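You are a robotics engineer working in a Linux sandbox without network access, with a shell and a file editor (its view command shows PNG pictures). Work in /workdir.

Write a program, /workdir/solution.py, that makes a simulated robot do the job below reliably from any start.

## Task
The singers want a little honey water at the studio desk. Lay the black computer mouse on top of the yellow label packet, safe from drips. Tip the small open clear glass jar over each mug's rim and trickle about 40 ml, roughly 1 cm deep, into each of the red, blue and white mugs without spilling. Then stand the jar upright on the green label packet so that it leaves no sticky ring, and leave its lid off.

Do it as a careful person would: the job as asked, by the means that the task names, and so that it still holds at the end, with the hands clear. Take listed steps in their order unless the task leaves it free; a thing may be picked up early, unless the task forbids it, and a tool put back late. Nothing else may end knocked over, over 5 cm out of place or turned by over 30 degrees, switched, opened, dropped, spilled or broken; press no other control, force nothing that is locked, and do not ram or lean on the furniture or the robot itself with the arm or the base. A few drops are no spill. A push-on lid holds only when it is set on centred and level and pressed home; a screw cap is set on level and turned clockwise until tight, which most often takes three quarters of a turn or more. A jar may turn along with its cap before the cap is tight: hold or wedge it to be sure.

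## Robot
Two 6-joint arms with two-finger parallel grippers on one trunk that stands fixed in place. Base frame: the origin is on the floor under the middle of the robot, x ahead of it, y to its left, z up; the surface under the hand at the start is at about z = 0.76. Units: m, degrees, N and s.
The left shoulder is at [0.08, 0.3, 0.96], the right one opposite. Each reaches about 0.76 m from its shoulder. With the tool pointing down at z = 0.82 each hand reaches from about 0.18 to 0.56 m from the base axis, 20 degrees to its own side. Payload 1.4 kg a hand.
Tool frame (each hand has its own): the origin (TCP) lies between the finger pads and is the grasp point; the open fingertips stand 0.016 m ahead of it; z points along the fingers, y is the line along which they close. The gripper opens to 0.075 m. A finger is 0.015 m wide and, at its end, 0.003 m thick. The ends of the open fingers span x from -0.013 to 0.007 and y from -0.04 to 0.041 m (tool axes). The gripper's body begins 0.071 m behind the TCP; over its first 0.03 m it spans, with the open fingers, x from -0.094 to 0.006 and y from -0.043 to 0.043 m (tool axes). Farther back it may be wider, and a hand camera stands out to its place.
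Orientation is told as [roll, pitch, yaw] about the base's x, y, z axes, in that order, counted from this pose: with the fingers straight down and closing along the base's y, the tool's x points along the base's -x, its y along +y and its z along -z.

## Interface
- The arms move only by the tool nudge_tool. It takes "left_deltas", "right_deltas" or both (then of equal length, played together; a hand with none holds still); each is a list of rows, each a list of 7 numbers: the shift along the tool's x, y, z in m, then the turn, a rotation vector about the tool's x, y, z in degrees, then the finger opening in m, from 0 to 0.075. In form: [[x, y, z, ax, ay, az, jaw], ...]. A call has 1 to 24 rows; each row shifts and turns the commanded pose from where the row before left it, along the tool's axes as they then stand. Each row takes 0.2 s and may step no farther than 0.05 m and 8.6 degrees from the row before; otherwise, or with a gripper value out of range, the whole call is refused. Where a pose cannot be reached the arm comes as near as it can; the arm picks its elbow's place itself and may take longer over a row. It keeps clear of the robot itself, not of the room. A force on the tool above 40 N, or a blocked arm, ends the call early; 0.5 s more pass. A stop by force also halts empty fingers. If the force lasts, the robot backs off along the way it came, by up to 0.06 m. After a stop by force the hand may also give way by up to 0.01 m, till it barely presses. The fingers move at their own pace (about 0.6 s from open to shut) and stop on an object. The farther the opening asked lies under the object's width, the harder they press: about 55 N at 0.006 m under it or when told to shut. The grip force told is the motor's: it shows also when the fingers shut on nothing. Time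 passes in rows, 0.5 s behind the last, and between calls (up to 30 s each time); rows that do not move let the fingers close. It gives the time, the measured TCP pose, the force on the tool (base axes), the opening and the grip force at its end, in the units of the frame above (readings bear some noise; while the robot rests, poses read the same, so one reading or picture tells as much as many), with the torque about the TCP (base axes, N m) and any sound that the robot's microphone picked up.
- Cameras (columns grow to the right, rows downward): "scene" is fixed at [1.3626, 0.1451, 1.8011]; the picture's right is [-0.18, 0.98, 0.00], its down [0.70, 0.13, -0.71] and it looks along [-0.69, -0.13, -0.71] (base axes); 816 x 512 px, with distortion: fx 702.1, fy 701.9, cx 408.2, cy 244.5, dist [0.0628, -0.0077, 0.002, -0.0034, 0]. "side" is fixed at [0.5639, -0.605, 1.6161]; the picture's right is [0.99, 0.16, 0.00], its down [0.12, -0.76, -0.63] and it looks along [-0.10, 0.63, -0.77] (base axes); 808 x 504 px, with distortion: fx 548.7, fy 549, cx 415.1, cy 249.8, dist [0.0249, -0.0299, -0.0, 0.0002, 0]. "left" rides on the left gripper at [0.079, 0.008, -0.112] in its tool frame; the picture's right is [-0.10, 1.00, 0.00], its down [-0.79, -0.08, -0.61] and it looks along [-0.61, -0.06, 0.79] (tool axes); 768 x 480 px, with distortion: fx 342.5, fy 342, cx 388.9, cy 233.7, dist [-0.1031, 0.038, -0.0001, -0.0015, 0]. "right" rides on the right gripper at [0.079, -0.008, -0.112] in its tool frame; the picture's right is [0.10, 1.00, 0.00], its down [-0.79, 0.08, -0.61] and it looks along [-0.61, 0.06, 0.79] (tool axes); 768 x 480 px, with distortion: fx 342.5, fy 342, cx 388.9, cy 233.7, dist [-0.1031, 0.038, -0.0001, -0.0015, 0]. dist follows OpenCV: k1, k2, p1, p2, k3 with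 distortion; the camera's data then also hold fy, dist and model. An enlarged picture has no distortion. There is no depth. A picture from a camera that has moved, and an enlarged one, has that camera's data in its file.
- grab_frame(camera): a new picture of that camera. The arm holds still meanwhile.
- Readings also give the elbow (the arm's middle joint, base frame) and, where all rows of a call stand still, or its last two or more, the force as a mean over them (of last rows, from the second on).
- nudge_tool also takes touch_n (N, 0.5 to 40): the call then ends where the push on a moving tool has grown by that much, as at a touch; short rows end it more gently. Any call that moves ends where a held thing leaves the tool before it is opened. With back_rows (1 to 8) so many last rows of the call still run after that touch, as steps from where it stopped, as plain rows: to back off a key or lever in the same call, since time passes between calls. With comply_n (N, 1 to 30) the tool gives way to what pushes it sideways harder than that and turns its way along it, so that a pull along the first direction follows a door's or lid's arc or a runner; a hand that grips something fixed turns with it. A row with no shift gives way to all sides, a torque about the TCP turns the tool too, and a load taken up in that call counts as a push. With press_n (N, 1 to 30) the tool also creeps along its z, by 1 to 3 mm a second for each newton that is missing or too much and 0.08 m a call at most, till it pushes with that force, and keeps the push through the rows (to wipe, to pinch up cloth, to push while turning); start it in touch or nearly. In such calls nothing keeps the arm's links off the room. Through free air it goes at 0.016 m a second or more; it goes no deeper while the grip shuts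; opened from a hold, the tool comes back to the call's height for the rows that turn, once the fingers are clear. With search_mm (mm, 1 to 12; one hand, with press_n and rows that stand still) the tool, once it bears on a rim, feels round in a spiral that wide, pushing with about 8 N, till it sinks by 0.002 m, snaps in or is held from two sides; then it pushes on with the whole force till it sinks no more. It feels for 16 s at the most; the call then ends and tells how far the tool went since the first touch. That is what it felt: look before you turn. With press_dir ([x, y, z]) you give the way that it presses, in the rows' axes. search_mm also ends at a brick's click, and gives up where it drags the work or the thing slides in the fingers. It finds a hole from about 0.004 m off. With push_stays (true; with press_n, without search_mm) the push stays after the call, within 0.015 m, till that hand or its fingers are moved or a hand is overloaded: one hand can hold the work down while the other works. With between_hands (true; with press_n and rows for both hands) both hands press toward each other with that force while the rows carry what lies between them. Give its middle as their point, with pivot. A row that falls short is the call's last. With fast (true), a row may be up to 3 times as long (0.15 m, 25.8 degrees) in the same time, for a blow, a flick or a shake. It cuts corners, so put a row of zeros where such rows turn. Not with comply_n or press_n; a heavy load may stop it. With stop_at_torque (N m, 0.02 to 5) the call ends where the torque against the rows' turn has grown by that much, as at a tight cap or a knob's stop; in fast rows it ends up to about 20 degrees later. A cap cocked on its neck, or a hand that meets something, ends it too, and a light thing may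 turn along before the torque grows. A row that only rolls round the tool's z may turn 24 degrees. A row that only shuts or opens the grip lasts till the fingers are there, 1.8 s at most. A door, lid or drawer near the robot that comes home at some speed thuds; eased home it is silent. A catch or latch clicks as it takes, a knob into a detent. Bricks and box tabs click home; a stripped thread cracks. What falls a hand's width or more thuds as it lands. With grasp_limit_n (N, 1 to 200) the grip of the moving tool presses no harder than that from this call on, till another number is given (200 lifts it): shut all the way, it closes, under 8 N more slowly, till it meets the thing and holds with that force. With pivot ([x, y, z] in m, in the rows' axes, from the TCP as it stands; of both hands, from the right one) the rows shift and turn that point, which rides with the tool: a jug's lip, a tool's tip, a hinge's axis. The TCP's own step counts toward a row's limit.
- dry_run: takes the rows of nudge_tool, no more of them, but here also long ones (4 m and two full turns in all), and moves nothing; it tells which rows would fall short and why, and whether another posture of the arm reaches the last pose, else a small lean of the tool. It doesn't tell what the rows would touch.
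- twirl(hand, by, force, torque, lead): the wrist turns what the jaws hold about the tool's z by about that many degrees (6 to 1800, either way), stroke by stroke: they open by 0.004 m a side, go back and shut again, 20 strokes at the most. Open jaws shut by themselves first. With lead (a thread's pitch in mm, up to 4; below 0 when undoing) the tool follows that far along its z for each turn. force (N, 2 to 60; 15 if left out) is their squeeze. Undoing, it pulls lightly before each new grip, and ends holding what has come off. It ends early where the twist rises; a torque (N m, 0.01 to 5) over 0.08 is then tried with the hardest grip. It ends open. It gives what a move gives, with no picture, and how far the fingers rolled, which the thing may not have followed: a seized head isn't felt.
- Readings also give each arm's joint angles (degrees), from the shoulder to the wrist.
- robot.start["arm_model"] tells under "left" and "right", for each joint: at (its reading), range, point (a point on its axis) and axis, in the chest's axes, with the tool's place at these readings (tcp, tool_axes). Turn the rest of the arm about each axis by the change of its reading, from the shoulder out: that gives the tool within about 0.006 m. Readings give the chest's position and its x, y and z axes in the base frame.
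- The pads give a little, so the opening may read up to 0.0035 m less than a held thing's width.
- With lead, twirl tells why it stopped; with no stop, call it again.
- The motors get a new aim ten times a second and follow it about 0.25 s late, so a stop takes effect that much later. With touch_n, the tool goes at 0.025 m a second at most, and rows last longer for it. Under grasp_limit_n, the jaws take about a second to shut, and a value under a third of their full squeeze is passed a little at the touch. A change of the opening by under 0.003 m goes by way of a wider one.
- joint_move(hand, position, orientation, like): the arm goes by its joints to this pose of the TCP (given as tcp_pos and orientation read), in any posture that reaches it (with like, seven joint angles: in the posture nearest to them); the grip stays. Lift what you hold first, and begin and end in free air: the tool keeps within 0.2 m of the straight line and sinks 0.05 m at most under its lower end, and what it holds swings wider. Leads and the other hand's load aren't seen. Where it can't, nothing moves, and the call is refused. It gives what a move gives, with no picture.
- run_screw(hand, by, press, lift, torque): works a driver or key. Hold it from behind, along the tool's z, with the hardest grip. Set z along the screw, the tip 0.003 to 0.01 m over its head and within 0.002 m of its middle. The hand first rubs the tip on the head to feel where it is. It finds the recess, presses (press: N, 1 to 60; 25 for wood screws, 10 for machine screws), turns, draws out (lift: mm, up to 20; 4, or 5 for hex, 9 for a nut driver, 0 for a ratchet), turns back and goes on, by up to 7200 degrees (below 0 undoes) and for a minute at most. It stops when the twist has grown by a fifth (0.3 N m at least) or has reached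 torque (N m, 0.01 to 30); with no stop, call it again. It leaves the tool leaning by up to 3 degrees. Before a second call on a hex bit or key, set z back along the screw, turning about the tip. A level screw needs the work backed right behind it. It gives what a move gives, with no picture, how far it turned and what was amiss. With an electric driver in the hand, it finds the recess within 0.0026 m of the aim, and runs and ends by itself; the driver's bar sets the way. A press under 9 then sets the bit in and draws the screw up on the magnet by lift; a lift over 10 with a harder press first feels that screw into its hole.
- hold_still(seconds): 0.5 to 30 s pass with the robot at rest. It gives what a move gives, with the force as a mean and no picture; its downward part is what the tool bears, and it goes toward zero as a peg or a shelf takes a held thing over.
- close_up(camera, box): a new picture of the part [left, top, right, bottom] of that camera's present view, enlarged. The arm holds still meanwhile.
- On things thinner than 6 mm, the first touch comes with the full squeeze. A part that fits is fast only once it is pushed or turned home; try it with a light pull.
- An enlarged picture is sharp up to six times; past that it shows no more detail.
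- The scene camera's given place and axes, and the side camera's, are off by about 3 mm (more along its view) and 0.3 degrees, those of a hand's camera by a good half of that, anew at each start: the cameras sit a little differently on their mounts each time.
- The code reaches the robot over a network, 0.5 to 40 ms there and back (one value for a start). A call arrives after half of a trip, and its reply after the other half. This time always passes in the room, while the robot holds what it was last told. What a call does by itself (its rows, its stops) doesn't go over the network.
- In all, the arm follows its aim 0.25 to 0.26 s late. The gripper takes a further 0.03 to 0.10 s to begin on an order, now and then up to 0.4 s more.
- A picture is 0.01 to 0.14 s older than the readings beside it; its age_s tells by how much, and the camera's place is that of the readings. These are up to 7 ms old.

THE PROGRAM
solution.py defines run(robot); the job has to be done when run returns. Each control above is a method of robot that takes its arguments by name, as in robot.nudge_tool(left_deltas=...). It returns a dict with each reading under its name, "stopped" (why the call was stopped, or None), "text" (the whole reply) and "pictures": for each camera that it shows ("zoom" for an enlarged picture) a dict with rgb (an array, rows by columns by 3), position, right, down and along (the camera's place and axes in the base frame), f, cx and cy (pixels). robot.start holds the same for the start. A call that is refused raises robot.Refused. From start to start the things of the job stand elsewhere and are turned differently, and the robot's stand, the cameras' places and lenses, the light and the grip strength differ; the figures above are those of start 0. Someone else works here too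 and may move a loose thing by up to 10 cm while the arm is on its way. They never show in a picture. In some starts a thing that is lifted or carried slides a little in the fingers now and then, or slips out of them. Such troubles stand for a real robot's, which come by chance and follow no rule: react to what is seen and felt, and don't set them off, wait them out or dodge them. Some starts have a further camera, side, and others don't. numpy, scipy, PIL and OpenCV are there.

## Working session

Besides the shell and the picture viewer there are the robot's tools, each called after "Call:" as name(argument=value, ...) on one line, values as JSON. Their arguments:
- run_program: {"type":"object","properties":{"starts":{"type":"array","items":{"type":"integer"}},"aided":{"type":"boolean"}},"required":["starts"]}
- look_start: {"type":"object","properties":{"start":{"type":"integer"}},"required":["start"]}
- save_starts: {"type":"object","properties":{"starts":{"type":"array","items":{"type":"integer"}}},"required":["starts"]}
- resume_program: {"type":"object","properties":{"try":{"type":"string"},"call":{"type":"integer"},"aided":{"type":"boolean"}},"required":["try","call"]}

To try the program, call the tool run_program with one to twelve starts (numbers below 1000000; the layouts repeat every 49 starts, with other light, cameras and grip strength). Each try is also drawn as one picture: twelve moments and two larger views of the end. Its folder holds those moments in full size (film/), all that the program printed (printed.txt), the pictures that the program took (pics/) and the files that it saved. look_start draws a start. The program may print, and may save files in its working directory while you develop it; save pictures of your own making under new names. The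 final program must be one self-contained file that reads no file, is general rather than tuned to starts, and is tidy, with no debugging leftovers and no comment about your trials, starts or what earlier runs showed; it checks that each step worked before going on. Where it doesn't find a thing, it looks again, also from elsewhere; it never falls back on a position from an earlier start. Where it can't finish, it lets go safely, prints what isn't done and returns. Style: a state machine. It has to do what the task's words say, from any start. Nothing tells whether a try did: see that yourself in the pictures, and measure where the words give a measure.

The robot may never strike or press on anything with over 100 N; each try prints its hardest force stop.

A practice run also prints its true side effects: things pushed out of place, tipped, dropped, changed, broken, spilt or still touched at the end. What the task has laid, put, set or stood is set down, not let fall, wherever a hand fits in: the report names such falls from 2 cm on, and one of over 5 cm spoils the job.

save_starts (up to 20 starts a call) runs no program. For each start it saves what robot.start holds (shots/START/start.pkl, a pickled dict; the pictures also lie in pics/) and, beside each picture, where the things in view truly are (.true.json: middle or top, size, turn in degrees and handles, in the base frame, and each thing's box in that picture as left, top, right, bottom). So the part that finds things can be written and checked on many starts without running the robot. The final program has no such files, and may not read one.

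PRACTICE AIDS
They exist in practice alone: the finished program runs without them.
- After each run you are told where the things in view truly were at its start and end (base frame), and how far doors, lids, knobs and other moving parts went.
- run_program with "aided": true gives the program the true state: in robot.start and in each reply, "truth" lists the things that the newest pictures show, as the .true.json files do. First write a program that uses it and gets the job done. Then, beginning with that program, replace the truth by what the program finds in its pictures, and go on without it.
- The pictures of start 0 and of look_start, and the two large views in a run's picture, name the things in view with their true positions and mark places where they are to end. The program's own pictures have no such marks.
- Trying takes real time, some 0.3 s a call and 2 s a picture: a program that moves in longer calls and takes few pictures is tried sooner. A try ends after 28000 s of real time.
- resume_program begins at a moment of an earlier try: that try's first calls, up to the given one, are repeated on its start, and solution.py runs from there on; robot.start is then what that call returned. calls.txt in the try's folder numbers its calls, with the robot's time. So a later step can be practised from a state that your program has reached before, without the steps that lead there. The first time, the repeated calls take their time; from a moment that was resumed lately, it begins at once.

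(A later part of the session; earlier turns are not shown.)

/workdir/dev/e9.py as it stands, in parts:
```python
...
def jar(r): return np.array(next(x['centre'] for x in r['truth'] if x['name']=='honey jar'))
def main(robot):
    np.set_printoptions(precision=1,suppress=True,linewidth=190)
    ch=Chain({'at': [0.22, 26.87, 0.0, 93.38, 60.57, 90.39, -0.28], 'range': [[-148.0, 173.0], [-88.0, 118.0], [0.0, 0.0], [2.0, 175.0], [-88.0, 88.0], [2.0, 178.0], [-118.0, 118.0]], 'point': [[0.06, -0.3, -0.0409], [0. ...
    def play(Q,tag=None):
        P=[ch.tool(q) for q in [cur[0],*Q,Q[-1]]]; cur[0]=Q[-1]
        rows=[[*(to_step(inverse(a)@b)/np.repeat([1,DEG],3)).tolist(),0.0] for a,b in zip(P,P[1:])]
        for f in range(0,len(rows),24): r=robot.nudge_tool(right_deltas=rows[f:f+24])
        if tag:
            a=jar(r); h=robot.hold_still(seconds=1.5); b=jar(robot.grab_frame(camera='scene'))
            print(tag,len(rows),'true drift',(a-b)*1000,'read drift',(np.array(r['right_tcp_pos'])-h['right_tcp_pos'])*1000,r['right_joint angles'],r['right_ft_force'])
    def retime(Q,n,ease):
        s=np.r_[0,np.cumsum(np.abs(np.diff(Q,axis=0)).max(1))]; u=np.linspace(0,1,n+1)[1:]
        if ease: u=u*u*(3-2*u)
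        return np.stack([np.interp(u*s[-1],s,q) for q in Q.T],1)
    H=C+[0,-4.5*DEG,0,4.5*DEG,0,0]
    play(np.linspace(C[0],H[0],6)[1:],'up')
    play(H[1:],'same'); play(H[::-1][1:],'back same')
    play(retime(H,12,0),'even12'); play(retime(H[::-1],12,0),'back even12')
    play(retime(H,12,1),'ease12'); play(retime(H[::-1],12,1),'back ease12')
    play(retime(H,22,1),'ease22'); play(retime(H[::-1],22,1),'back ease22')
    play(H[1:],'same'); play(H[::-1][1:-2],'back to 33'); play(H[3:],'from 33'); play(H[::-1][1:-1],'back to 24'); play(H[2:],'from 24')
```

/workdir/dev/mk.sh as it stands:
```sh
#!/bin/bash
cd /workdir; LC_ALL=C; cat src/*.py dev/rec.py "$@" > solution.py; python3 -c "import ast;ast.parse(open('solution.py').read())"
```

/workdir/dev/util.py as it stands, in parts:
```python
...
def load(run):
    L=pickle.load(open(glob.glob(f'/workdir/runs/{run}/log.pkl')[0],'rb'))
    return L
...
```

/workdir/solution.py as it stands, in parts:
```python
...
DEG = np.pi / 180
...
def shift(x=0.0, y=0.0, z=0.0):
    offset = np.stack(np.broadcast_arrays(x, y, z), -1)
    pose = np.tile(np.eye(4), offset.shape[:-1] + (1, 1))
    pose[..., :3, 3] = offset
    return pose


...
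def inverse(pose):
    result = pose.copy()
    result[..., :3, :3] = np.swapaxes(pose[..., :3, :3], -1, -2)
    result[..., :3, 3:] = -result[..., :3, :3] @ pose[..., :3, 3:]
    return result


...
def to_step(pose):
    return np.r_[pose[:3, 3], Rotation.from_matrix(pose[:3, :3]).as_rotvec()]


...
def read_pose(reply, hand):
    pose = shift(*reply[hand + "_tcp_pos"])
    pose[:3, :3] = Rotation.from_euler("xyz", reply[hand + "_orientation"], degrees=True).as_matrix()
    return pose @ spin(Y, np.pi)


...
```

Call:
run_program(starts=[36,37,38,39,40,41,42,43,44,45,46,47], aided=false)

```text
start 36: the program ran to its end; ended at 208 s after 150 calls; force stops 0; side effects: none; picture: runs/023_start36/film.png
truly, at the start (base frame, m): computer mouse middle [0.592, 0.295, 0.777], turned 167.0 degrees; label packet middle [0.5, 0.094, 0.77], turned -179.0 degrees; honey jar middle [0.519, -0.102, 0.808], turned 67.0 degrees; mug middle [0.654, 0.04, 0.807], turned -175.0 degrees; mug middle [0.787, -0.142, 0.807], turned 0.0 degrees; mug middle [0.472, -0.252, 0.807], turned -76.0 degrees; label packet middle [0.64, -0.06, 0.77], turned 0.0 degrees; space key middle [0.543, 0.591, 0.779], slid to -0.0 (shut 0.0, open 0.002); enter key middle [0.576, 0.444, 0.779], slid to -0.0 (shut 0.0, open 0.002); computer keyboard middle [0.585, 0.58, 0.772], turned -90.0 degrees; lid middle [0.7, -0.35, 0.767], turned -90.0 degrees; desk writing board middle [0.658, -0.153, 0.679], slid to 0.0 (shut 0.0, open 0.32)
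truly, at the end (base frame, m): computer mouse middle [0.503, 0.094, 0.797], turned 97.0 degrees; label packet middle [0.5, 0.094, 0.77], turned -179.0 degrees; honey jar middle [0.642, -0.061, 0.828], turned 67.0 degrees; mug middle [0.654, 0.04, 0.807], turned -175.0 degrees; mug middle [0.787, -0.142, 0.807], turned 0.0 degrees; mug middle [0.472, -0.252, 0.807], turned -76.0 degrees; label packet middle [0.64, -0.06, 0.77], turned 0.0 degrees; space key middle [0.543, 0.591, 0.779], slid to -0.0 (shut 0.0, open 0.002); computer keyboard middle [0.585, 0.58, 0.772], turned -90.0 degrees; enter key middle [0.576, 0.444, 0.779], slid to -0.0 (shut 0.0, open 0.002)
truly, parts that move: space key slides from 0 (shut) to 2 (open) mm: -0 at the start, -0 to -0 on the way, -0 at the end; enter key slides from 0 (shut) to 2 (open) mm: -0 at the start, -0 to -0 on the way, -0 at the end; desk writing board slides from 0 (shut) to 320 (open) mm: 0 at the start, 0 to 0 on the way, 0 at the end; keyboard g five key turns from 0 (shut) to 2 (open) degrees: -0 at the start, -0 to -0 on the way, -0 at the end; keyboard a five key turns from 0 (shut) to 2 (open) degrees: -0 at the start, -0 to -0 on the way, -0 at the end; keyboard f five key turns from 0 (shut) to 2 (open) degrees: -0 at the start, -0 to -0 on the way, -0 at the end; keyboard d five key turns from 0 (shut) to 2 (open) degrees: -0 at the start, -0 to -0 on the way, -0 at the end; keyboard e five key turns from 0 (shut) to 2 (open) degrees: -0 at the start, -0 to -0 on the way, -0 at the end
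The job is done.

start 37: the program ran to its end; ended at 223 s after 153 calls; force stops 0; side effects: none; picture: runs/023_start37/film.png
truly, at the start (base frame, m): computer mouse middle [0.372, 0.22, 0.777], turned 174.0 degrees; label packet middle [0.348, 0.083, 0.77], turned 54.0 degrees; honey jar middle [0.396, -0.056, 0.808], turned -149.0 degrees; mug middle [0.663, 0.062, 0.807], turned -142.0 degrees; mug middle [0.652, -0.172, 0.807], turned 93.0 degrees; mug middle [0.47, -0.244, 0.807], turned -104.0 degrees; label packet middle [0.54, -0.06, 0.77], turned 0.0 degrees; enter key middle [0.476, 0.444, 0.779], slid to -0.0 (shut 0.0, open 0.002); lid middle [0.6, -0.35, 0.767], turned -90.0 degrees; space key middle [0.443, 0.591, 0.779], slid to -0.0 (shut 0.0, open 0.002); keyboard g five key middle [0.704, 0.262, 0.8], turned to -0.0 degrees (shut 0.0, open 2.0); keyboard d five key middle [0.704, 0.337, 0.8], turned to -0.0 degrees (shut 0.0, open 2.0); computer keyboard middle [0.485, 0.58, 0.772], turned -90.0 degrees; keyboard a five key middle [0.704, 0.237, 0.8], turned to -0.0 degrees (shut 0.0, open 2.0); keyboard f five key middle [0.713, 0.289, 0.8], turned to -0.0 degrees (shut 0.0, open 2.0); keyboard e five key middle [0.713, 0.31, 0.8], turned to -0.0 degrees (shut 0.0, open 2.0)
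truly, at the end (base frame, m): computer mouse middle [0.349, 0.083, 0.797], turned -37.0 degrees; label packet middle [0.348, 0.083, 0.77], turned 54.0 degrees; honey jar middle [0.541, -0.06, 0.828], turned -150.0 degrees; mug middle [0.663, 0.062, 0.807], turned -142.0 degrees; mug middle [0.652, -0.172, 0.807], turned 93.0 degrees; mug middle [0.47, -0.244, 0.807], turned -104.0 degrees; label packet middle [0.54, -0.06, 0.77], turned 0.0 degrees; space key middle [0.443, 0.591, 0.779], slid to -0.0 (shut 0.0, open 0.002); computer keyboard middle [0.485, 0.58, 0.772], turned -90.0 degrees; enter key middle [0.476, 0.444, 0.779], slid to -0.0 (shut 0.0, open 0.002); lid middle [0.6, -0.35, 0.767], turned -90.0 degrees
truly, parts that move: enter key slides from 0 (shut) to 2 (open) mm: -0 at the start, -0 to -0 on the way, -0 at the end; space key slides from 0 (shut) to 2 (open) mm: -0 at the start, -0 to -0 on the way, -0 at the end; keyboard g five key turns from 0 (shut) to 2 (open) degrees: -0 at the start, -0 to -0 on the way, -0 at the end; keyboard d five key turns from 0 (shut) to 2 (open) degrees: -0 at the start, -0 to -0 on the way, -0 at the end; keyboard a five key turns from 0 (shut) to 2 (open) degrees: -0 at the start, -0 to -0 on the way, -0 at the end; keyboard f five key turns from 0 (shut) to 2 (open) degrees: -0 at the start, -0 to -0 on the way, -0 at the end; keyboard e five key turns from 0 (shut) to 2 (open) degrees: -0 at the start, -0 to -0 on the way, -0 at the end; keyboard b five key turns from 0 (shut) to 2 (open) degrees: -0 at the start, -0 to -0 on the way, -0 at the end
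The job is done.

start 38: the program ran to its end; ended at 233 s after 165 calls; force stops 0; side effects: none; picture: runs/023_start38/film.png
truly, at the start (base frame, m): computer mouse middle [0.626, 0.208, 0.777], turned 81.0 degrees; label packet middle [0.455, 0.09, 0.77], turned 63.0 degrees; honey jar middle [0.466, -0.055, 0.808], turned -46.0 degrees; mug middle [0.651, 0.074, 0.807], turned 126.0 degrees; mug middle [0.725, -0.105, 0.807], turned -88.0 degrees; mug middle [0.456, -0.26, 0.807], turned 133.0 degrees; label packet middle [0.592, -0.086, 0.77], turned 67.0 degrees; enter key middle [0.576, 0.444, 0.779], slid to -0.0 (shut 0.0, open 0.002); lid middle [0.7, -0.35, 0.767], turned -90.0 degrees; space key middle [0.543, 0.591, 0.779], slid to -0.0 (shut 0.0, open 0.002); computer keyboard middle [0.585, 0.58, 0.772], turned -90.0 degrees; desk writing board middle [0.658, -0.153, 0.679], slid to 0.0 (shut 0.0, open 0.32); keyboard g five key middle [0.804, 0.262, 0.8], turned to -0.0 degrees (shut 0.0, open 2.0); keyboard d five key middle [0.804, 0.337, 0.8], turned to -0.0 degrees (shut 0.0, open 2.0); keyboard a five key middle [0.804, 0.237, 0.8], turned to -0.0 degrees (shut 0.0, open 2.0); keyboard f five key middle [0.813, 0.289, 0.8], turned to -0.0 degrees (shut 0.0, open 2.0)
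truly, at the end (base frame, m): computer mouse middle [0.454, 0.091, 0.797], turned -22.0 degrees; label packet middle [0.455, 0.09, 0.77], turned 63.0 degrees; honey jar middle [0.593, -0.086, 0.828], turned -108.0 degrees; mug middle [0.651, 0.074, 0.807], turned 126.0 degrees; mug middle [0.725, -0.105, 0.807], turned -88.0 degrees; mug middle [0.456, -0.26, 0.807], turned 133.0 degrees; label packet middle [0.592, -0.086, 0.77], turned 67.0 degrees; space key middle [0.543, 0.591, 0.779], slid to -0.0 (shut 0.0, open 0.002); enter key middle [0.576, 0.444, 0.779], slid to -0.0 (shut 0.0, open 0.002); computer keyboard middle [0.585, 0.58, 0.772], turned -90.0 degrees
truly, parts that move: enter key slides from 0 (shut) to 2 (open) mm: -0 at the start, -0 to -0 on the way, -0 at the end; space key slides from 0 (shut) to 2 (open) mm: -0 at the start, -0 to -0 on the way, -0 at the end; desk writing board slides from 0 (shut) to 320 (open) mm: 0 at the start, 0 to 0 on the way, 0 at the end; keyboard g five key turns from 0 (shut) to 2 (open) degrees: -0 at the start, -0 to -0 on the way, -0 at the end; keyboard d five key turns from 0 (shut) to 2 (open) degrees: -0 at the start, -0 to -0 on the way, -0 at the end; keyboard a five key turns from 0 (shut) to 2 (open) degrees: -0 at the start, -0 to -0 on the way, -0 at the end; keyboard f five key turns from 0 (shut) to 2 (open) degrees: -0 at the start, -0 to -0 on the way, -0 at the end; keyboard b five key turns from 0 (shut) to 2 (open) degrees: -0 at the start, -0 to -0 on the way, -0 at the end
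The job is done.

start 39: the program ran to its end; ended at 293 s after 219 calls; force stops 0; side effects: none; picture: runs/023_start39/film.png
truly, at the start (base frame, m): computer mouse middle [0.587, 0.228, 0.777], turned -34.0 degrees; label packet middle [0.393, 0.108, 0.77], turned 75.0 degrees; honey jar middle [0.407, -0.021, 0.808], turned 154.0 degrees; mug middle [0.698, 0.088, 0.807], turned 6.0 degrees; mug middle [0.634, -0.161, 0.807], turned -28.0 degrees; mug middle [0.416, -0.181, 0.807], turned 133.0 degrees; label packet middle [0.535, 0.077, 0.77], turned 87.0 degrees; enter key middle [0.526, 0.494, 0.779], slid to -0.0 (shut 0.0, open 0.002); lid middle [0.65, -0.3, 0.767], turned -90.0 degrees; keyboard g five key middle [0.754, 0.312, 0.8], turned to -0.0 degrees (shut 0.0, open 2.0); keyboard a five key middle [0.754, 0.287, 0.8], turned to -0.0 degrees (shut 0.0, open 2.0); space key middle [0.493, 0.641, 0.779], slid to -0.0 (shut 0.0, open 0.002); keyboard d five key middle [0.754, 0.387, 0.8], turned to -0.0 degrees (shut 0.0, open 2.0); keyboard f five key middle [0.763, 0.339, 0.8], turned to -0.0 degrees (shut 0.0, open 2.0); keyboard b five key middle [0.763, 0.26, 0.8], turned to -0.0 degrees (shut 0.0, open 2.0); computer keyboard middle [0.535, 0.63, 0.772], turned -90.0 degrees
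truly, at the end (base frame, m): computer mouse middle [0.394, 0.11, 0.797], turned 165.0 degrees; label packet middle [0.393, 0.108, 0.77], turned 75.0 degrees; honey jar middle [0.537, 0.079, 0.828], turned -121.0 degrees; mug middle [0.698, 0.088, 0.807], turned 6.0 degrees; mug middle [0.634, -0.161, 0.807], turned -28.0 degrees; mug middle [0.416, -0.181, 0.807], turned 133.0 degrees; label packet middle [0.535, 0.077, 0.77], turned 87.0 degrees; space key middle [0.493, 0.641, 0.779], slid to -0.0 (shut 0.0, open 0.002); enter key middle [0.526, 0.494, 0.779], slid to -0.0 (shut 0.0, open 0.002); computer keyboard middle [0.535, 0.63, 0.772], turned -90.0 degrees
truly, parts that move: enter key slides from 0 (shut) to 2 (open) mm: -0 at the start, -0 to -0 on the way, -0 at the end; keyboard g five key turns from 0 (shut) to 2 (open) degrees: -0 at the start, -0 to -0 on the way, -0 at the end; keyboard a five key turns from 0 (shut) to 2 (open) degrees: -0 at the start, -0 to -0 on the way, -0 at the end; space key slides from 0 (shut) to 2 (open) mm: -0 at the start, -0 to -0 on the way, -0 at the end; keyboard d five key turns from 0 (shut) to 2 (open) degrees: -0 at the start, -0 to -0 on the way, -0 at the end; keyboard f five key turns from 0 (shut) to 2 (open) degrees: -0 at the start, -0 to -0 on the way, -0 at the end; keyboard b five key turns from 0 (shut) to 2 (open) degrees: -0 at the start, -0 to -0 on the way, -0 at the end; keyboard e five key turns from 0 (shut) to 2 (open) degrees: -0 at the start, -0 to -0 on the way, -0 at the end
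TAKE: not where it was: mouse
TAKE: stopped in row 8 (left hand): the held thing left the tool; the commanded pose is now the measured one
The job is done.

start 40: the program ran to its end; ended at 291 s after 261 calls; force stops 0; side effects: none; picture: runs/023_start40/film.png
truly, at the start (base frame, m): computer mouse middle [0.62, 0.245, 0.777], turned -69.0 degrees; label packet middle [0.406, 0.064, 0.77], turned 178.0 degrees; honey jar middle [0.466, -0.186, 0.808], turned -31.0 degrees; mug middle [0.687, -0.014, 0.807], turned -37.0 degrees; mug middle [0.669, -0.178, 0.807], turned -140.0 degrees; mug middle [0.469, -0.351, 0.807], turned -158.0 degrees; label packet middle [0.527, -0.039, 0.77], turned -79.0 degrees; enter key middle [0.526, 0.394, 0.779], slid to -0.0 (shut 0.0, open 0.002); space key middle [0.493, 0.541, 0.779], slid to -0.0 (shut 0.0, open 0.002); computer keyboard middle [0.535, 0.53, 0.772], turned -90.0 degrees; lid middle [0.65, -0.4, 0.767], turned -90.0 degrees; keyboard d five key middle [0.754, 0.287, 0.8], turned to -0.0 degrees (shut 0.0, open 2.0); keyboard a four key middle [0.754, 0.362, 0.8], turned to -0.0 degrees (shut 0.0, open 2.0); keyboard c five key middle [0.763, 0.314, 0.8], turned to -0.0 degrees (shut 0.0, open 2.0); keyboard b four key middle [0.763, 0.335, 0.8], turned to -0.0 degrees (shut 0.0, open 2.0); keyboard g four key middle [0.754, 0.387, 0.8], turned to -0.0 degrees (shut 0.0, open 2.0)
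truly, at the end (base frame, m): computer mouse middle [0.407, 0.064, 0.797], turned -93.0 degrees; label packet middle [0.406, 0.064, 0.77], turned 178.0 degrees; honey jar middle [0.529, -0.036, 0.828], turned -54.0 degrees; mug middle [0.687, -0.014, 0.807], turned -37.0 degrees; mug middle [0.669, -0.178, 0.807], turned -140.0 degrees; mug middle [0.469, -0.351, 0.807], turned -158.0 degrees; label packet middle [0.527, -0.039, 0.77], turned -79.0 degrees; space key middle [0.493, 0.541, 0.779], slid to -0.0 (shut 0.0, open 0.002); computer keyboard middle [0.535, 0.53, 0.772], turned -90.0 degrees; enter key middle [0.526, 0.394, 0.779], slid to -0.0 (shut 0.0, open 0.002)
truly, parts that move: enter key slides from 0 (shut) to 2 (open) mm: -0 at the start, -0 to -0 on the way, -0 at the end; space key slides from 0 (shut) to 2 (open) mm: -0 at the start, -0 to -0 on the way, -0 at the end; keyboard d five key turns from 0 (shut) to 2 (open) degrees: -0 at the start, -0 to -0 on the way, -0 at the end; keyboard a four key turns from 0 (shut) to 2 (open) degrees: -0 at the start, -0 to -0 on the way, -0 at the end; keyboard c five key turns from 0 (shut) to 2 (open) degrees: -0 at the start, -0 to -0 on the way, -0 at the end; keyboard b four key turns from 0 (shut) to 2 (open) degrees: -0 at the start, -0 to -0 on the way, -0 at the end; keyboard g four key turns from 0 (shut) to 2 (open) degrees: -0 at the start, -0 to -0 on the way, -0 at the end; keyboard g five key turns from 0 (shut) to 2 (open) degrees: -0 at the start, -0 to -0 on the way, -0 at the end
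The job is done.

start 41: the program ran to its end; ended at 238 s after 209 calls; force stops 0; side effects: none; picture: runs/023_start41/film.png
truly, at the start (base frame, m): computer mouse middle [0.257, 0.576, 0.777], turned 164.0 degrees; label packet middle [0.236, 0.328, 0.77], turned -150.0 degrees; honey jar middle [0.409, 0.407, 0.808], turned -2.0 degrees; mug middle [0.501, 0.531, 0.807], turned 35.0 degrees; mug middle [0.622, 0.328, 0.807], turned 38.0 degrees; mug middle [0.544, 0.089, 0.807], turned 60.0 degrees; label packet middle [0.495, 0.339, 0.77], turned 45.0 degrees; enter key middle [0.093, 0.65, 0.779], slid to -0.0 (shut 0.0, open 0.002); keyboard d five key middle [0.33, 0.736, 0.8], turned to -0.0 degrees (shut 0.0, open 2.0); keyboard a four key middle [0.277, 0.789, 0.8], turned to -0.0 degrees (shut 0.0, open 2.0); keyboard c five key middle [0.317, 0.761, 0.8], turned to -0.0 degrees (shut 0.0, open 2.0); keyboard b four key middle [0.302, 0.776, 0.8], turned to -0.0 degrees (shut 0.0, open 2.0); keyboard g four key middle [0.26, 0.807, 0.8], turned to -0.0 degrees (shut 0.0, open 2.0); keyboard e five key middle [0.355, 0.723, 0.8], turned to -0.0 degrees (shut 0.0, open 2.0); keyboard f five key middle [0.37, 0.708, 0.8], turned to -0.0 degrees (shut 0.0, open 2.0); keyboard g five key middle [0.383, 0.683, 0.8], turned to -0.0 degrees (shut 0.0, open 2.0)
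truly, at the end (base frame, m): computer mouse middle [0.314, 0.49, 0.777], turned 72.0 degrees; label packet middle [0.236, 0.328, 0.77], turned -150.0 degrees; honey jar middle [0.409, 0.407, 0.808], turned -2.0 degrees; mug middle [0.501, 0.531, 0.807], turned 35.0 degrees; mug middle [0.622, 0.328, 0.807], turned 38.0 degrees; mug middle [0.544, 0.089, 0.807], turned 60.0 degrees; label packet middle [0.495, 0.339, 0.77], turned 45.0 degrees; keyboard a five key middle [0.401, 0.666, 0.8], turned to -0.0 degrees (shut 0.0, open 2.0); keyboard b five key middle [0.426, 0.652, 0.8], turned to -0.0 degrees (shut 0.0, open 2.0); keyboard g five key middle [0.383, 0.683, 0.8], turned to -0.0 degrees (shut 0.0, open 2.0); keyboard c six key middle [0.446, 0.64, 0.8], turned to -0.0 degrees (shut 0.0, open 2.0); keyboard f five key middle [0.37, 0.708, 0.8], turned to -0.0 degrees (shut 0.0, open 2.0); keyboard a sharp five key middle [0.438, 0.685, 0.808], turned to -0.0 degrees (shut 0.0, open 2.0); keyboard e five key middle [0.355, 0.723, 0.8], turned to -0.0 degrees (shut 0.0, open 2.0); keyboard g sharp five key middle [0.42, 0.703, 0.808], turned to -0.0 degrees (shut 0.0, open 2.0); keyboard d five key middle [0.33, 0.736, 0.8], turned to -0.0 degrees (shut 0.0, open 2.0)
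truly, parts that move: enter key slides from 0 (shut) to 2 (open) mm: -0 at the start, -0 to -0 on the way, -0 at the end; keyboard d five key turns from 0 (shut) to 2 (open) degrees: -0 at the start, -0 to -0 on the way, -0 at the end; keyboard a four key turns from 0 (shut) to 2 (open) degrees: -0 at the start, -0 to -0 on the way, -0 at the end; keyboard c five key turns from 0 (shut) to 2 (open) degrees: -0 at the start, -0 to -0 on the way, -0 at the end; keyboard b four key turns from 0 (shut) to 2 (open) degrees: -0 at the start, -0 to -0 on the way, -0 at the end; keyboard g four key turns from 0 (shut) to 2 (open) degrees: -0 at the start, -0 to -0 on the way, -0 at the end; keyboard e five key turns from 0 (shut) to 2 (open) degrees: -0 at the start, -0 to -0 on the way, -0 at the end; keyboard f five key turns from 0 (shut) to 2 (open) degrees: -0 at the start, -0 to -0 on the way, -0 at the end
TAKE: not where it was: mouse
SET_DOWN: the hand didn't get to its place
SET_DOWN: the hand didn't get to its place
SET_DOWN: the hand didn't get to its place
SET_DOWN: the hand didn't get to its place
SET_DOWN: the hand didn't get to its place
SET_DOWN: the hand didn't get to its place
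SET_DOWN: the hand didn't get to its place
SET_DOWN: the hand didn't get to its place
SET_DOWN: the hand didn't get to its place
Not done: the mouse is not on the yellow packet; the jar is not on the green packet; the red mug lacks its portion; the blue mug lacks its portion; the white mug lacks its portion

start 42: the program ran to its end; ended at 223 s after 162 calls; force stops 0; side effects: none; picture: runs/023_start42/film.png
truly, at the start (base frame, m): computer mouse middle [0.396, 0.24, 0.777], turned -141.0 degrees; label packet middle [0.398, 0.094, 0.77], turned -7.0 degrees; honey jar middle [0.372, -0.154, 0.808], turned -79.0 degrees; mug middle [0.678, -0.018, 0.807], turned 51.0 degrees; mug middle [0.546, -0.183, 0.807], turned -86.0 degrees; mug middle [0.358, -0.291, 0.807], turned -158.0 degrees; label packet middle [0.529, 0.049, 0.77], turned -88.0 degrees; enter key middle [0.476, 0.444, 0.779], slid to -0.0 (shut 0.0, open 0.002); lid middle [0.6, -0.35, 0.767], turned -90.0 degrees; desk writing board middle [0.558, -0.153, 0.679], slid to 0.0 (shut 0.0, open 0.32); space key middle [0.443, 0.591, 0.779], slid to -0.0 (shut 0.0, open 0.002); computer keyboard middle [0.485, 0.58, 0.772], turned -90.0 degrees; keyboard g five key middle [0.704, 0.262, 0.8], turned to -0.0 degrees (shut 0.0, open 2.0); keyboard d five key middle [0.704, 0.337, 0.8], turned to -0.0 degrees (shut 0.0, open 2.0); keyboard a five key middle [0.704, 0.237, 0.8], turned to -0.0 degrees (shut 0.0, open 2.0); keyboard f five key middle [0.713, 0.289, 0.8], turned to -0.0 degrees (shut 0.0, open 2.0)
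truly, at the end (base frame, m): computer mouse middle [0.399, 0.095, 0.797], turned -97.0 degrees; label packet middle [0.398, 0.095, 0.77], turned -7.0 degrees; honey jar middle [0.53, 0.05, 0.828], turned -115.0 degrees; mug middle [0.678, -0.018, 0.807], turned 51.0 degrees; mug middle [0.546, -0.183, 0.807], turned -85.0 degrees; mug middle [0.358, -0.291, 0.807], turned -158.0 degrees; label packet middle [0.529, 0.049, 0.77], turned -88.0 degrees; space key middle [0.443, 0.591, 0.779], slid to -0.0 (shut 0.0, open 0.002); computer keyboard middle [0.485, 0.58, 0.772], turned -90.0 degrees; enter key middle [0.476, 0.444, 0.779], slid to -0.0 (shut 0.0, open 0.002); lid middle [0.6, -0.35, 0.767], turned -90.0 degrees
truly, parts that move: enter key slides from 0 (shut) to 2 (open) mm: -0 at the start, -0 to -0 on the way, -0 at the end; desk writing board slides from 0 (shut) to 320 (open) mm: 0 at the start, 0 to 0 on the way, 0 at the end; space key slides from 0 (shut) to 2 (open) mm: -0 at the start, -0 to -0 on the way, -0 at the end; keyboard g five key turns from 0 (shut) to 2 (open) degrees: -0 at the start, -0 to -0 on the way, -0 at the end; keyboard d five key turns from 0 (shut) to 2 (open) degrees: -0 at the start, -0 to -0 on the way, -0 at the end; keyboard a five key turns from 0 (shut) to 2 (open) degrees: -0 at the start, -0 to -0 on the way, -0 at the end; keyboard f five key turns from 0 (shut) to 2 (open) degrees: -0 at the start, -0 to -0 on the way, -0 at the end; keyboard b five key turns from 0 (shut) to 2 (open) degrees: -0 at the start, -0 to -0 on the way, -0 at the end
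The job is done.

start 43: the program ran to its end; ended at 208 s after 152 calls; force stops 0; side effects: none; picture: runs/023_start43/film.png
truly, at the start (base frame, m): computer mouse middle [0.46, 0.229, 0.777], turned 134.0 degrees; label packet middle [0.399, 0.119, 0.77], turned 6.0 degrees; honey jar middle [0.545, -0.072, 0.808], turned -73.0 degrees; mug middle [0.6, 0.057, 0.807], turned 76.0 degrees; mug middle [0.712, -0.238, 0.807], turned 174.0 degrees; mug middle [0.5, -0.23, 0.807], turned 153.0 degrees; label packet middle [0.676, -0.073, 0.77], turned 2.0 degrees; enter key middle [0.526, 0.444, 0.779], slid to -0.0 (shut 0.0, open 0.002); lid middle [0.65, -0.35, 0.767], turned -90.0 degrees; space key middle [0.493, 0.591, 0.779], slid to -0.0 (shut 0.0, open 0.002); computer keyboard middle [0.535, 0.58, 0.772], turned -90.0 degrees; keyboard d five key middle [0.754, 0.337, 0.8], turned to -0.0 degrees (shut 0.0, open 2.0); keyboard g five key middle [0.754, 0.262, 0.8], turned to -0.0 degrees (shut 0.0, open 2.0); keyboard a five key middle [0.754, 0.237, 0.8], turned to -0.0 degrees (shut 0.0, open 2.0); keyboard e five key middle [0.763, 0.31, 0.8], turned to -0.0 degrees (shut 0.0, open 2.0); keyboard f five key middle [0.763, 0.289, 0.8], turned to -0.0 degrees (shut 0.0, open 2.0)
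truly, at the end (base frame, m): computer mouse middle [0.401, 0.119, 0.797], turned 95.0 degrees; label packet middle [0.399, 0.119, 0.77], turned 6.0 degrees; honey jar middle [0.678, -0.074, 0.828], turned -83.0 degrees; mug middle [0.6, 0.057, 0.807], turned 76.0 degrees; mug middle [0.712, -0.238, 0.807], turned 174.0 degrees; mug middle [0.5, -0.23, 0.807], turned 153.0 degrees; label packet middle [0.676, -0.073, 0.77], turned 2.0 degrees; space key middle [0.493, 0.591, 0.779], slid to -0.0 (shut 0.0, open 0.002); enter key middle [0.526, 0.444, 0.779], slid to -0.0 (shut 0.0, open 0.002); computer keyboard middle [0.535, 0.58, 0.772], turned -90.0 degrees
truly, parts that move: enter key slides from 0 (shut) to 2 (open) mm: -0 at the start, -0 to -0 on the way, -0 at the end; space key slides from 0 (shut) to 2 (open) mm: -0 at the start, -0 to -0 on the way, -0 at the end; keyboard d five key turns from 0 (shut) to 2 (open) degrees: -0 at the start, -0 to -0 on the way, -0 at the end; keyboard g five key turns from 0 (shut) to 2 (open) degrees: -0 at the start, -0 to -0 on the way, -0 at the end; keyboard a five key turns from 0 (shut) to 2 (open) degrees: -0 at the start, -0 to -0 on the way, -0 at the end; keyboard e five key turns from 0 (shut) to 2 (open) degrees: -0 at the start, -0 to -0 on the way, -0 at the end; keyboard f five key turns from 0 (shut) to 2 (open) degrees: -0 at the start, -0 to -0 on the way, -0 at the end; keyboard b five key turns from 0 (shut) to 2 (open) degrees: -0 at the start, -0 to -0 on the way, -0 at the end
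The job is done.

start 44: the program ran to its end; ended at 214 s after 150 calls; force stops 0; side effects: none; picture: runs/023_start44/film.png
truly, at the start (base frame, m): computer mouse middle [0.474, 0.304, 0.777], turned -126.0 degrees; label packet middle [0.415, 0.06, 0.77], turned 160.0 degrees; honey jar middle [0.394, -0.106, 0.808], turned 154.0 degrees; mug middle [0.555, 0.084, 0.807], turned 169.0 degrees; mug middle [0.623, -0.202, 0.807], turned -164.0 degrees; mug middle [0.455, -0.248, 0.807], turned -32.0 degrees; label packet middle [0.573, -0.042, 0.77], turned -52.0 degrees; enter key middle [0.526, 0.444, 0.779], slid to -0.0 (shut 0.0, open 0.002); lid middle [0.65, -0.35, 0.767], turned -90.0 degrees; space key middle [0.493, 0.591, 0.779], slid to -0.0 (shut 0.0, open 0.002); computer keyboard middle [0.535, 0.58, 0.772], turned -90.0 degrees; keyboard d five key middle [0.754, 0.337, 0.8], turned to -0.0 degrees (shut 0.0, open 2.0); keyboard g five key middle [0.754, 0.262, 0.8], turned to -0.0 degrees (shut 0.0, open 2.0); keyboard a five key middle [0.754, 0.237, 0.8], turned to -0.0 degrees (shut 0.0, open 2.0); keyboard e five key middle [0.763, 0.31, 0.8], turned to -0.0 degrees (shut 0.0, open 2.0); keyboard f five key middle [0.763, 0.289, 0.8], turned to -0.0 degrees (shut 0.0, open 2.0)
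truly, at the end (base frame, m): computer mouse middle [0.417, 0.06, 0.797], turned -111.0 degrees; label packet middle [0.415, 0.061, 0.77], turned 159.0 degrees; honey jar middle [0.574, -0.04, 0.828], turned 107.0 degrees; mug middle [0.555, 0.084, 0.807], turned 169.0 degrees; mug middle [0.623, -0.202, 0.807], turned -164.0 degrees; mug middle [0.455, -0.248, 0.807], turned -32.0 degrees; label packet middle [0.573, -0.042, 0.77], turned -52.0 degrees; space key middle [0.493, 0.591, 0.779], slid to -0.0 (shut 0.0, open 0.002); computer keyboard middle [0.535, 0.58, 0.772], turned -90.0 degrees; enter key middle [0.526, 0.444, 0.779], slid to -0.0 (shut 0.0, open 0.002)
truly, parts that move: enter key slides from 0 (shut) to 2 (open) mm: -0 at the start, -0 to -0 on the way, -0 at the end; space key slides from 0 (shut) to 2 (open) mm: -0 at the start, -0 to -0 on the way, -0 at the end; keyboard d five key turns from 0 (shut) to 2 (open) degrees: -0 at the start, -0 to -0 on the way, -0 at the end; keyboard g five key turns from 0 (shut) to 2 (open) degrees: -0 at the start, -0 to -0 on the way, -0 at the end; keyboard a five key turns from 0 (shut) to 2 (open) degrees: -0 at the start, -0 to -0 on the way, -0 at the end; keyboard e five key turns from 0 (shut) to 2 (open) degrees: -0 at the start, -0 to -0 on the way, -0 at the end; keyboard f five key turns from 0 (shut) to 2 (open) degrees: -0 at the start, -0 to -0 on the way, -0 at the end; keyboard c five key turns from 0 (shut) to 2 (open) degrees: -0 at the start, -0 to -0 on the way, -0 at the end
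The job is done.

start 45: the program ran to its end; ended at 281 s after 203 calls; force stops 0; side effects: none; picture: runs/023_start45/film.png
truly, at the start (base frame, m): computer mouse middle [0.654, 0.354, 0.777], turned 46.0 degrees; label packet middle [0.485, 0.127, 0.77], turned -90.0 degrees; honey jar middle [0.503, -0.033, 0.808], turned -123.0 degrees; mug middle [0.765, 0.093, 0.807], turned 176.0 degrees; mug middle [0.74, -0.132, 0.807], turned 147.0 degrees; mug middle [0.508, -0.253, 0.807], turned 170.0 degrees; label packet middle [0.64, -0.01, 0.77], turned 0.0 degrees; enter key middle [0.576, 0.494, 0.779], slid to -0.0 (shut 0.0, open 0.002); lid middle [0.7, -0.3, 0.767], turned -90.0 degrees; desk writing board middle [0.658, -0.103, 0.679], slid to 0.0 (shut 0.0, open 0.32); space key middle [0.543, 0.641, 0.779], slid to -0.0 (shut 0.0, open 0.002); computer keyboard middle [0.585, 0.63, 0.772], turned -90.0 degrees; keyboard a five key middle [0.804, 0.287, 0.8], turned to -0.0 degrees (shut 0.0, open 2.0); keyboard g five key middle [0.804, 0.312, 0.8], turned to -0.0 degrees (shut 0.0, open 2.0); keyboard d five key middle [0.804, 0.387, 0.8], turned to -0.0 degrees (shut 0.0, open 2.0); keyboard b five key middle [0.813, 0.26, 0.8], turned to -0.0 degrees (shut 0.0, open 2.0)
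truly, at the end (base frame, m): computer mouse middle [0.483, 0.126, 0.797], turned -5.0 degrees; label packet middle [0.484, 0.128, 0.77], turned -89.0 degrees; honey jar middle [0.64, -0.009, 0.828], turned -123.0 degrees; mug middle [0.765, 0.093, 0.807], turned 176.0 degrees; mug middle [0.74, -0.132, 0.807], turned 147.0 degrees; mug middle [0.508, -0.253, 0.807], turned 170.0 degrees; label packet middle [0.64, -0.01, 0.77], turned 0.0 degrees; space key middle [0.543, 0.641, 0.779], slid to -0.0 (shut 0.0, open 0.002); enter key middle [0.576, 0.494, 0.779], slid to -0.0 (shut 0.0, open 0.002); computer keyboard middle [0.585, 0.63, 0.772], turned -90.0 degrees
truly, parts that move: enter key slides from 0 (shut) to 2 (open) mm: -0 at the start, -0 to -0 on the way, -0 at the end; desk writing board slides from 0 (shut) to 320 (open) mm: 0 at the start, 0 to 0 on the way, 0 at the end; space key slides from 0 (shut) to 2 (open) mm: -0 at the start, -0 to -0 on the way, -0 at the end; keyboard a five key turns from 0 (shut) to 2 (open) degrees: -0 at the start, -0 to -0 on the way, -0 at the end; keyboard g five key turns from 0 (shut) to 2 (open) degrees: -0 at the start, -0 to -0 on the way, -0 at the end; keyboard d five key turns from 0 (shut) to 2 (open) degrees: -0 at the start, -0 to -0 on the way, -0 at the end; keyboard b five key turns from 0 (shut) to 2 (open) degrees: -0 at the start, -0 to -0 on the way, -0 at the end; keyboard e five key turns from 0 (shut) to 2 (open) degrees: -0 at the start, -0 to -0 on the way, -0 at the end
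The job is done.

start 46: the program ran to its end; ended at 292 s after 201 calls; force stops 0; side effects: none; picture: runs/023_start46/film.png
truly, at the start (base frame, m): computer mouse middle [0.446, 0.22, 0.777], turned 102.0 degrees; label packet middle [0.405, 0.022, 0.77], turned 164.0 degrees; honey jar middle [0.411, -0.119, 0.808], turned -177.0 degrees; mug middle [0.57, 0.041, 0.807], turned -175.0 degrees; mug middle [0.706, -0.247, 0.807], turned -179.0 degrees; mug middle [0.555, -0.283, 0.807], turned -94.0 degrees; label packet middle [0.683, -0.125, 0.77], turned -7.0 degrees; enter key middle [0.526, 0.394, 0.779], slid to -0.0 (shut 0.0, open 0.002); space key middle [0.493, 0.541, 0.779], slid to -0.0 (shut 0.0, open 0.002); lid middle [0.65, -0.4, 0.767], turned -90.0 degrees; computer keyboard middle [0.535, 0.53, 0.772], turned -90.0 degrees; keyboard d five key middle [0.754, 0.287, 0.8], turned to -0.0 degrees (shut 0.0, open 2.0); keyboard a four key middle [0.754, 0.362, 0.8], turned to -0.0 degrees (shut 0.0, open 2.0); keyboard c five key middle [0.763, 0.314, 0.8], turned to -0.0 degrees (shut 0.0, open 2.0); keyboard g five key middle [0.754, 0.212, 0.8], turned to -0.0 degrees (shut 0.0, open 2.0); keyboard e five key middle [0.763, 0.26, 0.8], turned to -0.0 degrees (shut 0.0, open 2.0)
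truly, at the end (base frame, m): computer mouse middle [0.407, 0.026, 0.797], turned 73.0 degrees; label packet middle [0.407, 0.024, 0.77], turned 163.0 degrees; honey jar middle [0.685, -0.125, 0.828], turned 179.0 degrees; mug middle [0.57, 0.041, 0.807], turned -175.0 degrees; mug middle [0.706, -0.247, 0.807], turned -179.0 degrees; mug middle [0.555, -0.283, 0.807], turned -94.0 degrees; label packet middle [0.683, -0.125, 0.77], turned -7.0 degrees; space key middle [0.493, 0.541, 0.779], slid to -0.0 (shut 0.0, open 0.002); computer keyboard middle [0.535, 0.53, 0.772], turned -90.0 degrees; enter key middle [0.526, 0.394, 0.779], slid to -0.0 (shut 0.0, open 0.002)
truly, parts that move: enter key slides from 0 (shut) to 2 (open) mm: -0 at the start, -0 to -0 on the way, -0 at the end; space key slides from 0 (shut) to 2 (open) mm: -0 at the start, -0 to -0 on the way, -0 at the end; keyboard d five key turns from 0 (shut) to 2 (open) degrees: -0 at the start, -0 to -0 on the way, -0 at the end; keyboard a four key turns from 0 (shut) to 2 (open) degrees: -0 at the start, -0 to -0 on the way, -0 at the end; keyboard c five key turns from 0 (shut) to 2 (open) degrees: -0 at the start, -0 to -0 on the way, -0 at the end; keyboard g five key turns from 0 (shut) to 2 (open) degrees: -0 at the start, -0 to -0 on the way, -0 at the end; keyboard e five key turns from 0 (shut) to 2 (open) degrees: -0 at the start, -0 to -0 on the way, -0 at the end; keyboard a five key turns from 0 (shut) to 2 (open) degrees: -0 at the start, -0 to -0 on the way, -0 at the end
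TAKE: stopped in row 12 (left hand): the held thing left the tool; the commanded pose is now the measured one
TAKE: not where it was: mouse
The job is done.

start 47: the program ran to its end; ended at 158 s after 138 calls; force stops 0; side effects: none; picture: runs/023_start47/film.png
truly, at the start (base frame, m): computer mouse middle [0.505, 0.28, 0.777], turned -143.0 degrees; label packet middle [0.57, 0.106, 0.77], turned -64.0 degrees; honey jar middle [0.485, -0.102, 0.808], turned 46.0 degrees; mug middle [0.763, 0.024, 0.807], turned 78.0 degrees; mug middle [0.739, -0.178, 0.807], turned -38.0 degrees; mug middle [0.537, -0.256, 0.807], turned -36.0 degrees; label packet middle [0.603, -0.085, 0.77], turned 109.0 degrees; enter key middle [0.576, 0.444, 0.779], slid to -0.0 (shut 0.0, open 0.002); lid middle [0.7, -0.35, 0.767], turned -90.0 degrees; space key middle [0.543, 0.591, 0.779], slid to -0.0 (shut 0.0, open 0.002); computer keyboard middle [0.585, 0.58, 0.772], turned -90.0 degrees; desk writing board middle [0.658, -0.153, 0.679], slid to 0.0 (shut 0.0, open 0.32); keyboard g five key middle [0.804, 0.262, 0.8], turned to -0.0 degrees (shut 0.0, open 2.0); keyboard d five key middle [0.804, 0.337, 0.8], turned to -0.0 degrees (shut 0.0, open 2.0); keyboard a five key middle [0.804, 0.237, 0.8], turned to -0.0 degrees (shut 0.0, open 2.0); keyboard f five key middle [0.813, 0.289, 0.8], turned to -0.0 degrees (shut 0.0, open 2.0)
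truly, at the end (base frame, m): computer mouse middle [0.568, 0.104, 0.797], turned -153.0 degrees; label packet middle [0.567, 0.105, 0.77], turned -64.0 degrees; honey jar middle [0.485, -0.102, 0.808], turned 46.0 degrees; mug middle [0.763, 0.024, 0.807], turned 78.0 degrees; mug middle [0.739, -0.178, 0.807], turned -38.0 degrees; mug middle [0.537, -0.256, 0.807], turned -36.0 degrees; label packet middle [0.603, -0.085, 0.77], turned 109.0 degrees; space key middle [0.543, 0.591, 0.779], slid to -0.0 (shut 0.0, open 0.002); computer keyboard middle [0.585, 0.58, 0.772], turned -90.0 degrees; enter key middle [0.576, 0.444, 0.779], slid to -0.0 (shut 0.0, open 0.002)
truly, parts that move: enter key slides from 0 (shut) to 2 (open) mm: -0 at the start, -0 to -0 on the way, -0 at the end; space key slides from 0 (shut) to 2 (open) mm: -0 at the start, -0 to -0 on the way, -0 at the end; desk writing board slides from 0 (shut) to 320 (open) mm: 0 at the start, 0 to 0 on the way, 0 at the end; keyboard g five key turns from 0 (shut) to 2 (open) degrees: -0 at the start, -0 to -0 on the way, -0 at the end; keyboard d five key turns from 0 (shut) to 2 (open) degrees: -0 at the start, -0 to -0 on the way, -0 at the end; keyboard a five key turns from 0 (shut) to 2 (open) degrees: -0 at the start, -0 to -0 on the way, -0 at the end; keyboard f five key turns from 0 (shut) to 2 (open) degrees: -0 at the start, -0 to -0 on the way, -0 at the end; keyboard e five key turns from 0 (shut) to 2 (open) degrees: -0 at the start, -0 to -0 on the way, -0 at the end
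DECIDE: no way to handle the jar
DECIDE: no way to handle the jar
DECIDE: no way to handle the jar
DECIDE: no way to handle the jar
DECIDE: no way to handle the jar
DECIDE: no way to handle the jar
DECIDE: no way to handle the jar
DECIDE: no way to handle the jar
DECIDE: no way to handle the jar
DECIDE: no way to handle the jar
Not done: the jar is not on the green packet; the red mug lacks its portion; the blue mug lacks its portion; the white mug lacks its portion
```

View /workdir/runs/023_start41/film.png

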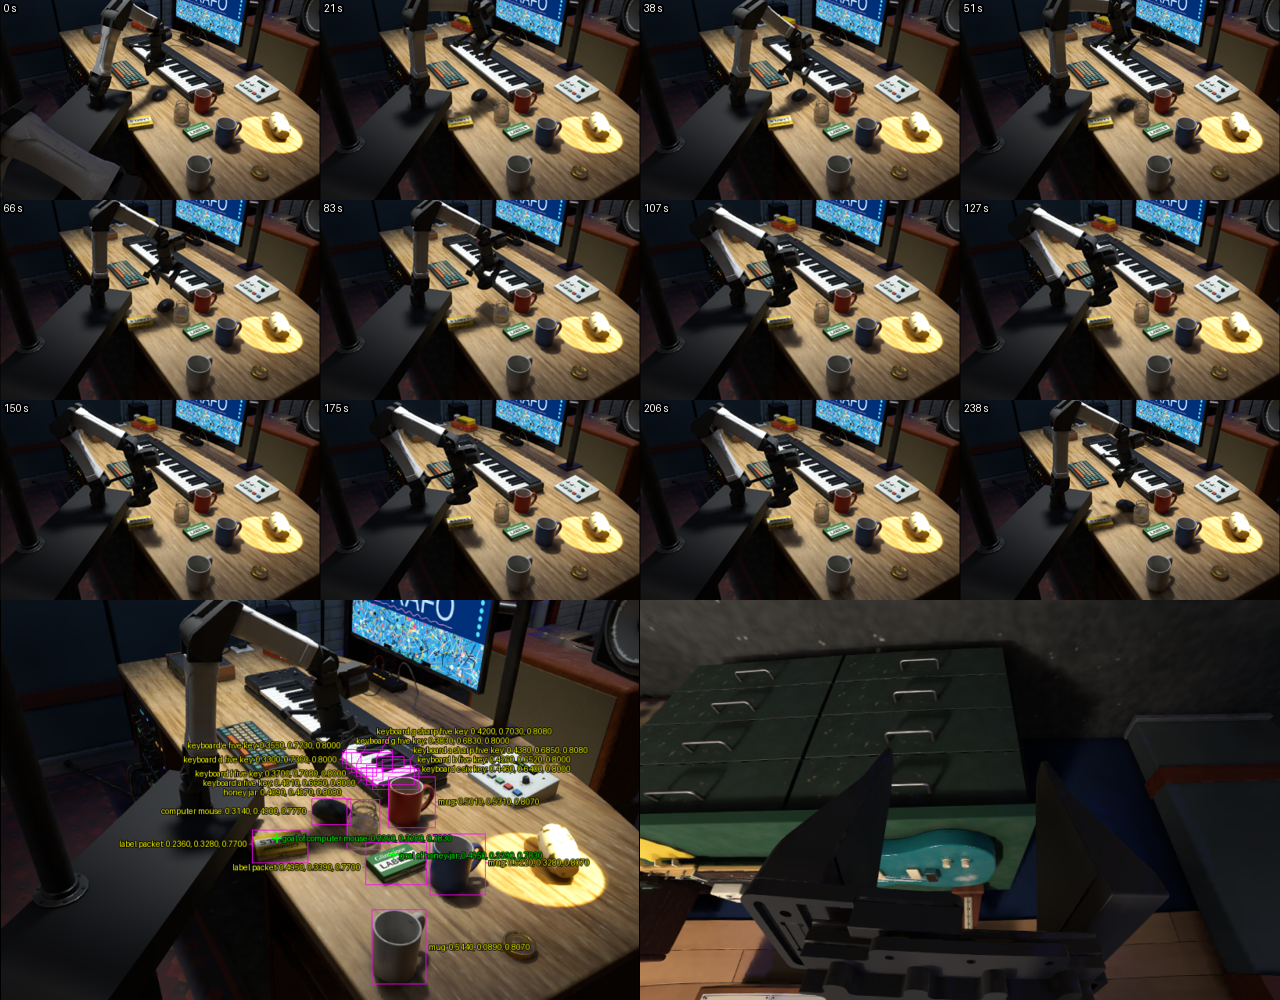

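Call:
save_starts(starts=[36,37,38,39,40,41,42,43,44,45,46,47])

```text
shots/36: start.pkl, pics/000_scene.true.json, pics/000_right.true.json, pics/000_left.true.json, pics/000_side.true.json
shots/37: start.pkl, pics/000_scene.true.json, pics/000_right.true.json, pics/000_left.true.json, pics/000_side.true.json
shots/38: start.pkl, pics/000_scene.true.json, pics/000_right.true.json, pics/000_left.true.json, pics/000_side.true.json
shots/39: start.pkl, pics/000_scene.true.json, pics/000_right.true.json, pics/000_left.true.json, pics/000_side.true.json
shots/40: start.pkl, pics/000_scene.true.json, pics/000_right.true.json, pics/000_left.true.json, pics/000_side.true.json
shots/41: start.pkl, pics/000_scene.true.json, pics/000_right.true.json, pics/000_left.true.json, pics/000_side.true.json
shots/42: start.pkl, pics/000_scene.true.json, pics/000_right.true.json, pics/000_left.true.json, pics/000_side.true.json
shots/43: start.pkl, pics/000_scene.true.json, pics/000_right.true.json, pics/000_left.true.json, pics/000_side.true.json
shots/44: start.pkl, pics/000_scene.true.json, pics/000_right.true.json, pics/000_left.true.json, pics/000_side.true.json
shots/45: start.pkl, pics/000_scene.true.json, pics/000_right.true.json, pics/000_left.true.json, pics/000_side.true.json
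shots/46: start.pkl, pics/000_scene.true.json, pics/000_right.true.json, pics/000_left.true.json, pics/000_side.true.json
shots/47: start.pkl, pics/000_scene.true.json, pics/000_right.true.json, pics/000_left.true.json, pics/000_side.true.json
```

```bash
cd /workdir; ls runs/023_start41; sed -n 40,75p runs/023_start41/calls.txt | cut -c1-260
```

```text
calls.txt
film
film.png
pics
printed.txt
solution.py
40 52.6 s grab_frame
41 60.8 s nudge_tool
42 62.8 s nudge_tool
43 62.8 s grab_frame
44 63.8 s grab_frame
45 66.3 s nudge_tool
46 66.3 s grab_frame
47 68.5 s nudge_tool
48 68.5 s grab_frame
49 70.7 s nudge_tool
50 70.7 s grab_frame
51 72.6 s nudge_tool
52 72.6 s grab_frame
53 74.4 s nudge_tool
54 74.4 s grab_frame
55 76.3 s nudge_tool
56 77.9 s nudge_tool
57 79.2 s nudge_tool
58 83.1 s nudge_tool
59 86.7 s nudge_tool
60 86.7 s grab_frame
61 88.0 s nudge_tool
62 88.0 s grab_frame
63 89.4 s nudge_tool
64 89.4 s grab_frame
65 90.6 s nudge_tool
66 90.6 s grab_frame
67 92.0 s nudge_tool
68 92.0 s grab_frame
69 93.9 s nudge_tool
70 95.2 s nudge_tool
71 96.6 s nudge_tool
72 97.9 s nudge_tool
73 99.2 s nudge_tool
74 101.6 s nudge_tool
75 101.6 s grab_frame
```

```bash
cd /workdir; cp solution.py out/final023.py; cat dev/rec.py; python3 - <<'E'
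import pickle
st=pickle.load(open('shots/41/start.pkl','rb'))
open('dev/e10.py','w').write('''
def main(robot):
    np.set_printoptions(precision=3,suppress=True,linewidth=190)
    st=robot.start; T=read_pose(st,'left'); print(T, st['left_joint angles'])
    def dry(P):
        P=[T,*P]; rows=[[*(to_step(inverse(a)@b)/np.repeat([1,DEG],3)).tolist(),0.0] for a,b in zip(P,P[1:])]
        return robot.dry_run(left_deltas=rows)
    r=dry([shift(z=-.01*k)@T for k in range(1,11)]); print({k:v for k,v in r.items() if k!='pictures'})
    for dx in (.01,.02,.03,.05):
        print(dx,dry([shift(dx)@T,*[shift(dx,0,-.01*k)@T for k in range(1,11)]])['text'])
    r=robot.nudge_tool(left_deltas=[[*(T[:3,:3].T@[0,0,-.01]).tolist(),0,0,0,0]]*4); print(r['text'])
''')
E
dev/mk.sh dev/e10.py
```

```text
import pickle,time
class Rec:
    def __init__(s,robot):
        s._r=robot; s.start=robot.start; s.Refused=robot.Refused; s.log=[('start',{},s._strip(robot.start))]
    def _strip(s,r):
        r=dict(r)
        r['pictures']={c:{**{k:v for k,v in p.items() if k!='rgb'},'jpg':cv2.imencode('.jpg',p['rgb'][...,::-1],[1,97,cv2.IMWRITE_JPEG_SAMPLING_FACTOR,cv2.IMWRITE_JPEG_SAMPLING_FACTOR_444])[1]} for c,p in (r.get('pictures') or {}).items()}
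        return r
    def __getattr__(s,n):
        f=getattr(s._r,n)
        def g(**k):
            t=time.time(); r=f(**k); q=s._strip(r); q['wall']=time.time()-t; s.log.append((n,k,q)); return r
        return g
    def save(s): pickle.dump(s.log,open('log.pkl','wb'))
def run(robot):
    robot=Rec(robot)
    try: main(robot)
    finally: robot.save(); print(' '*3000)
```

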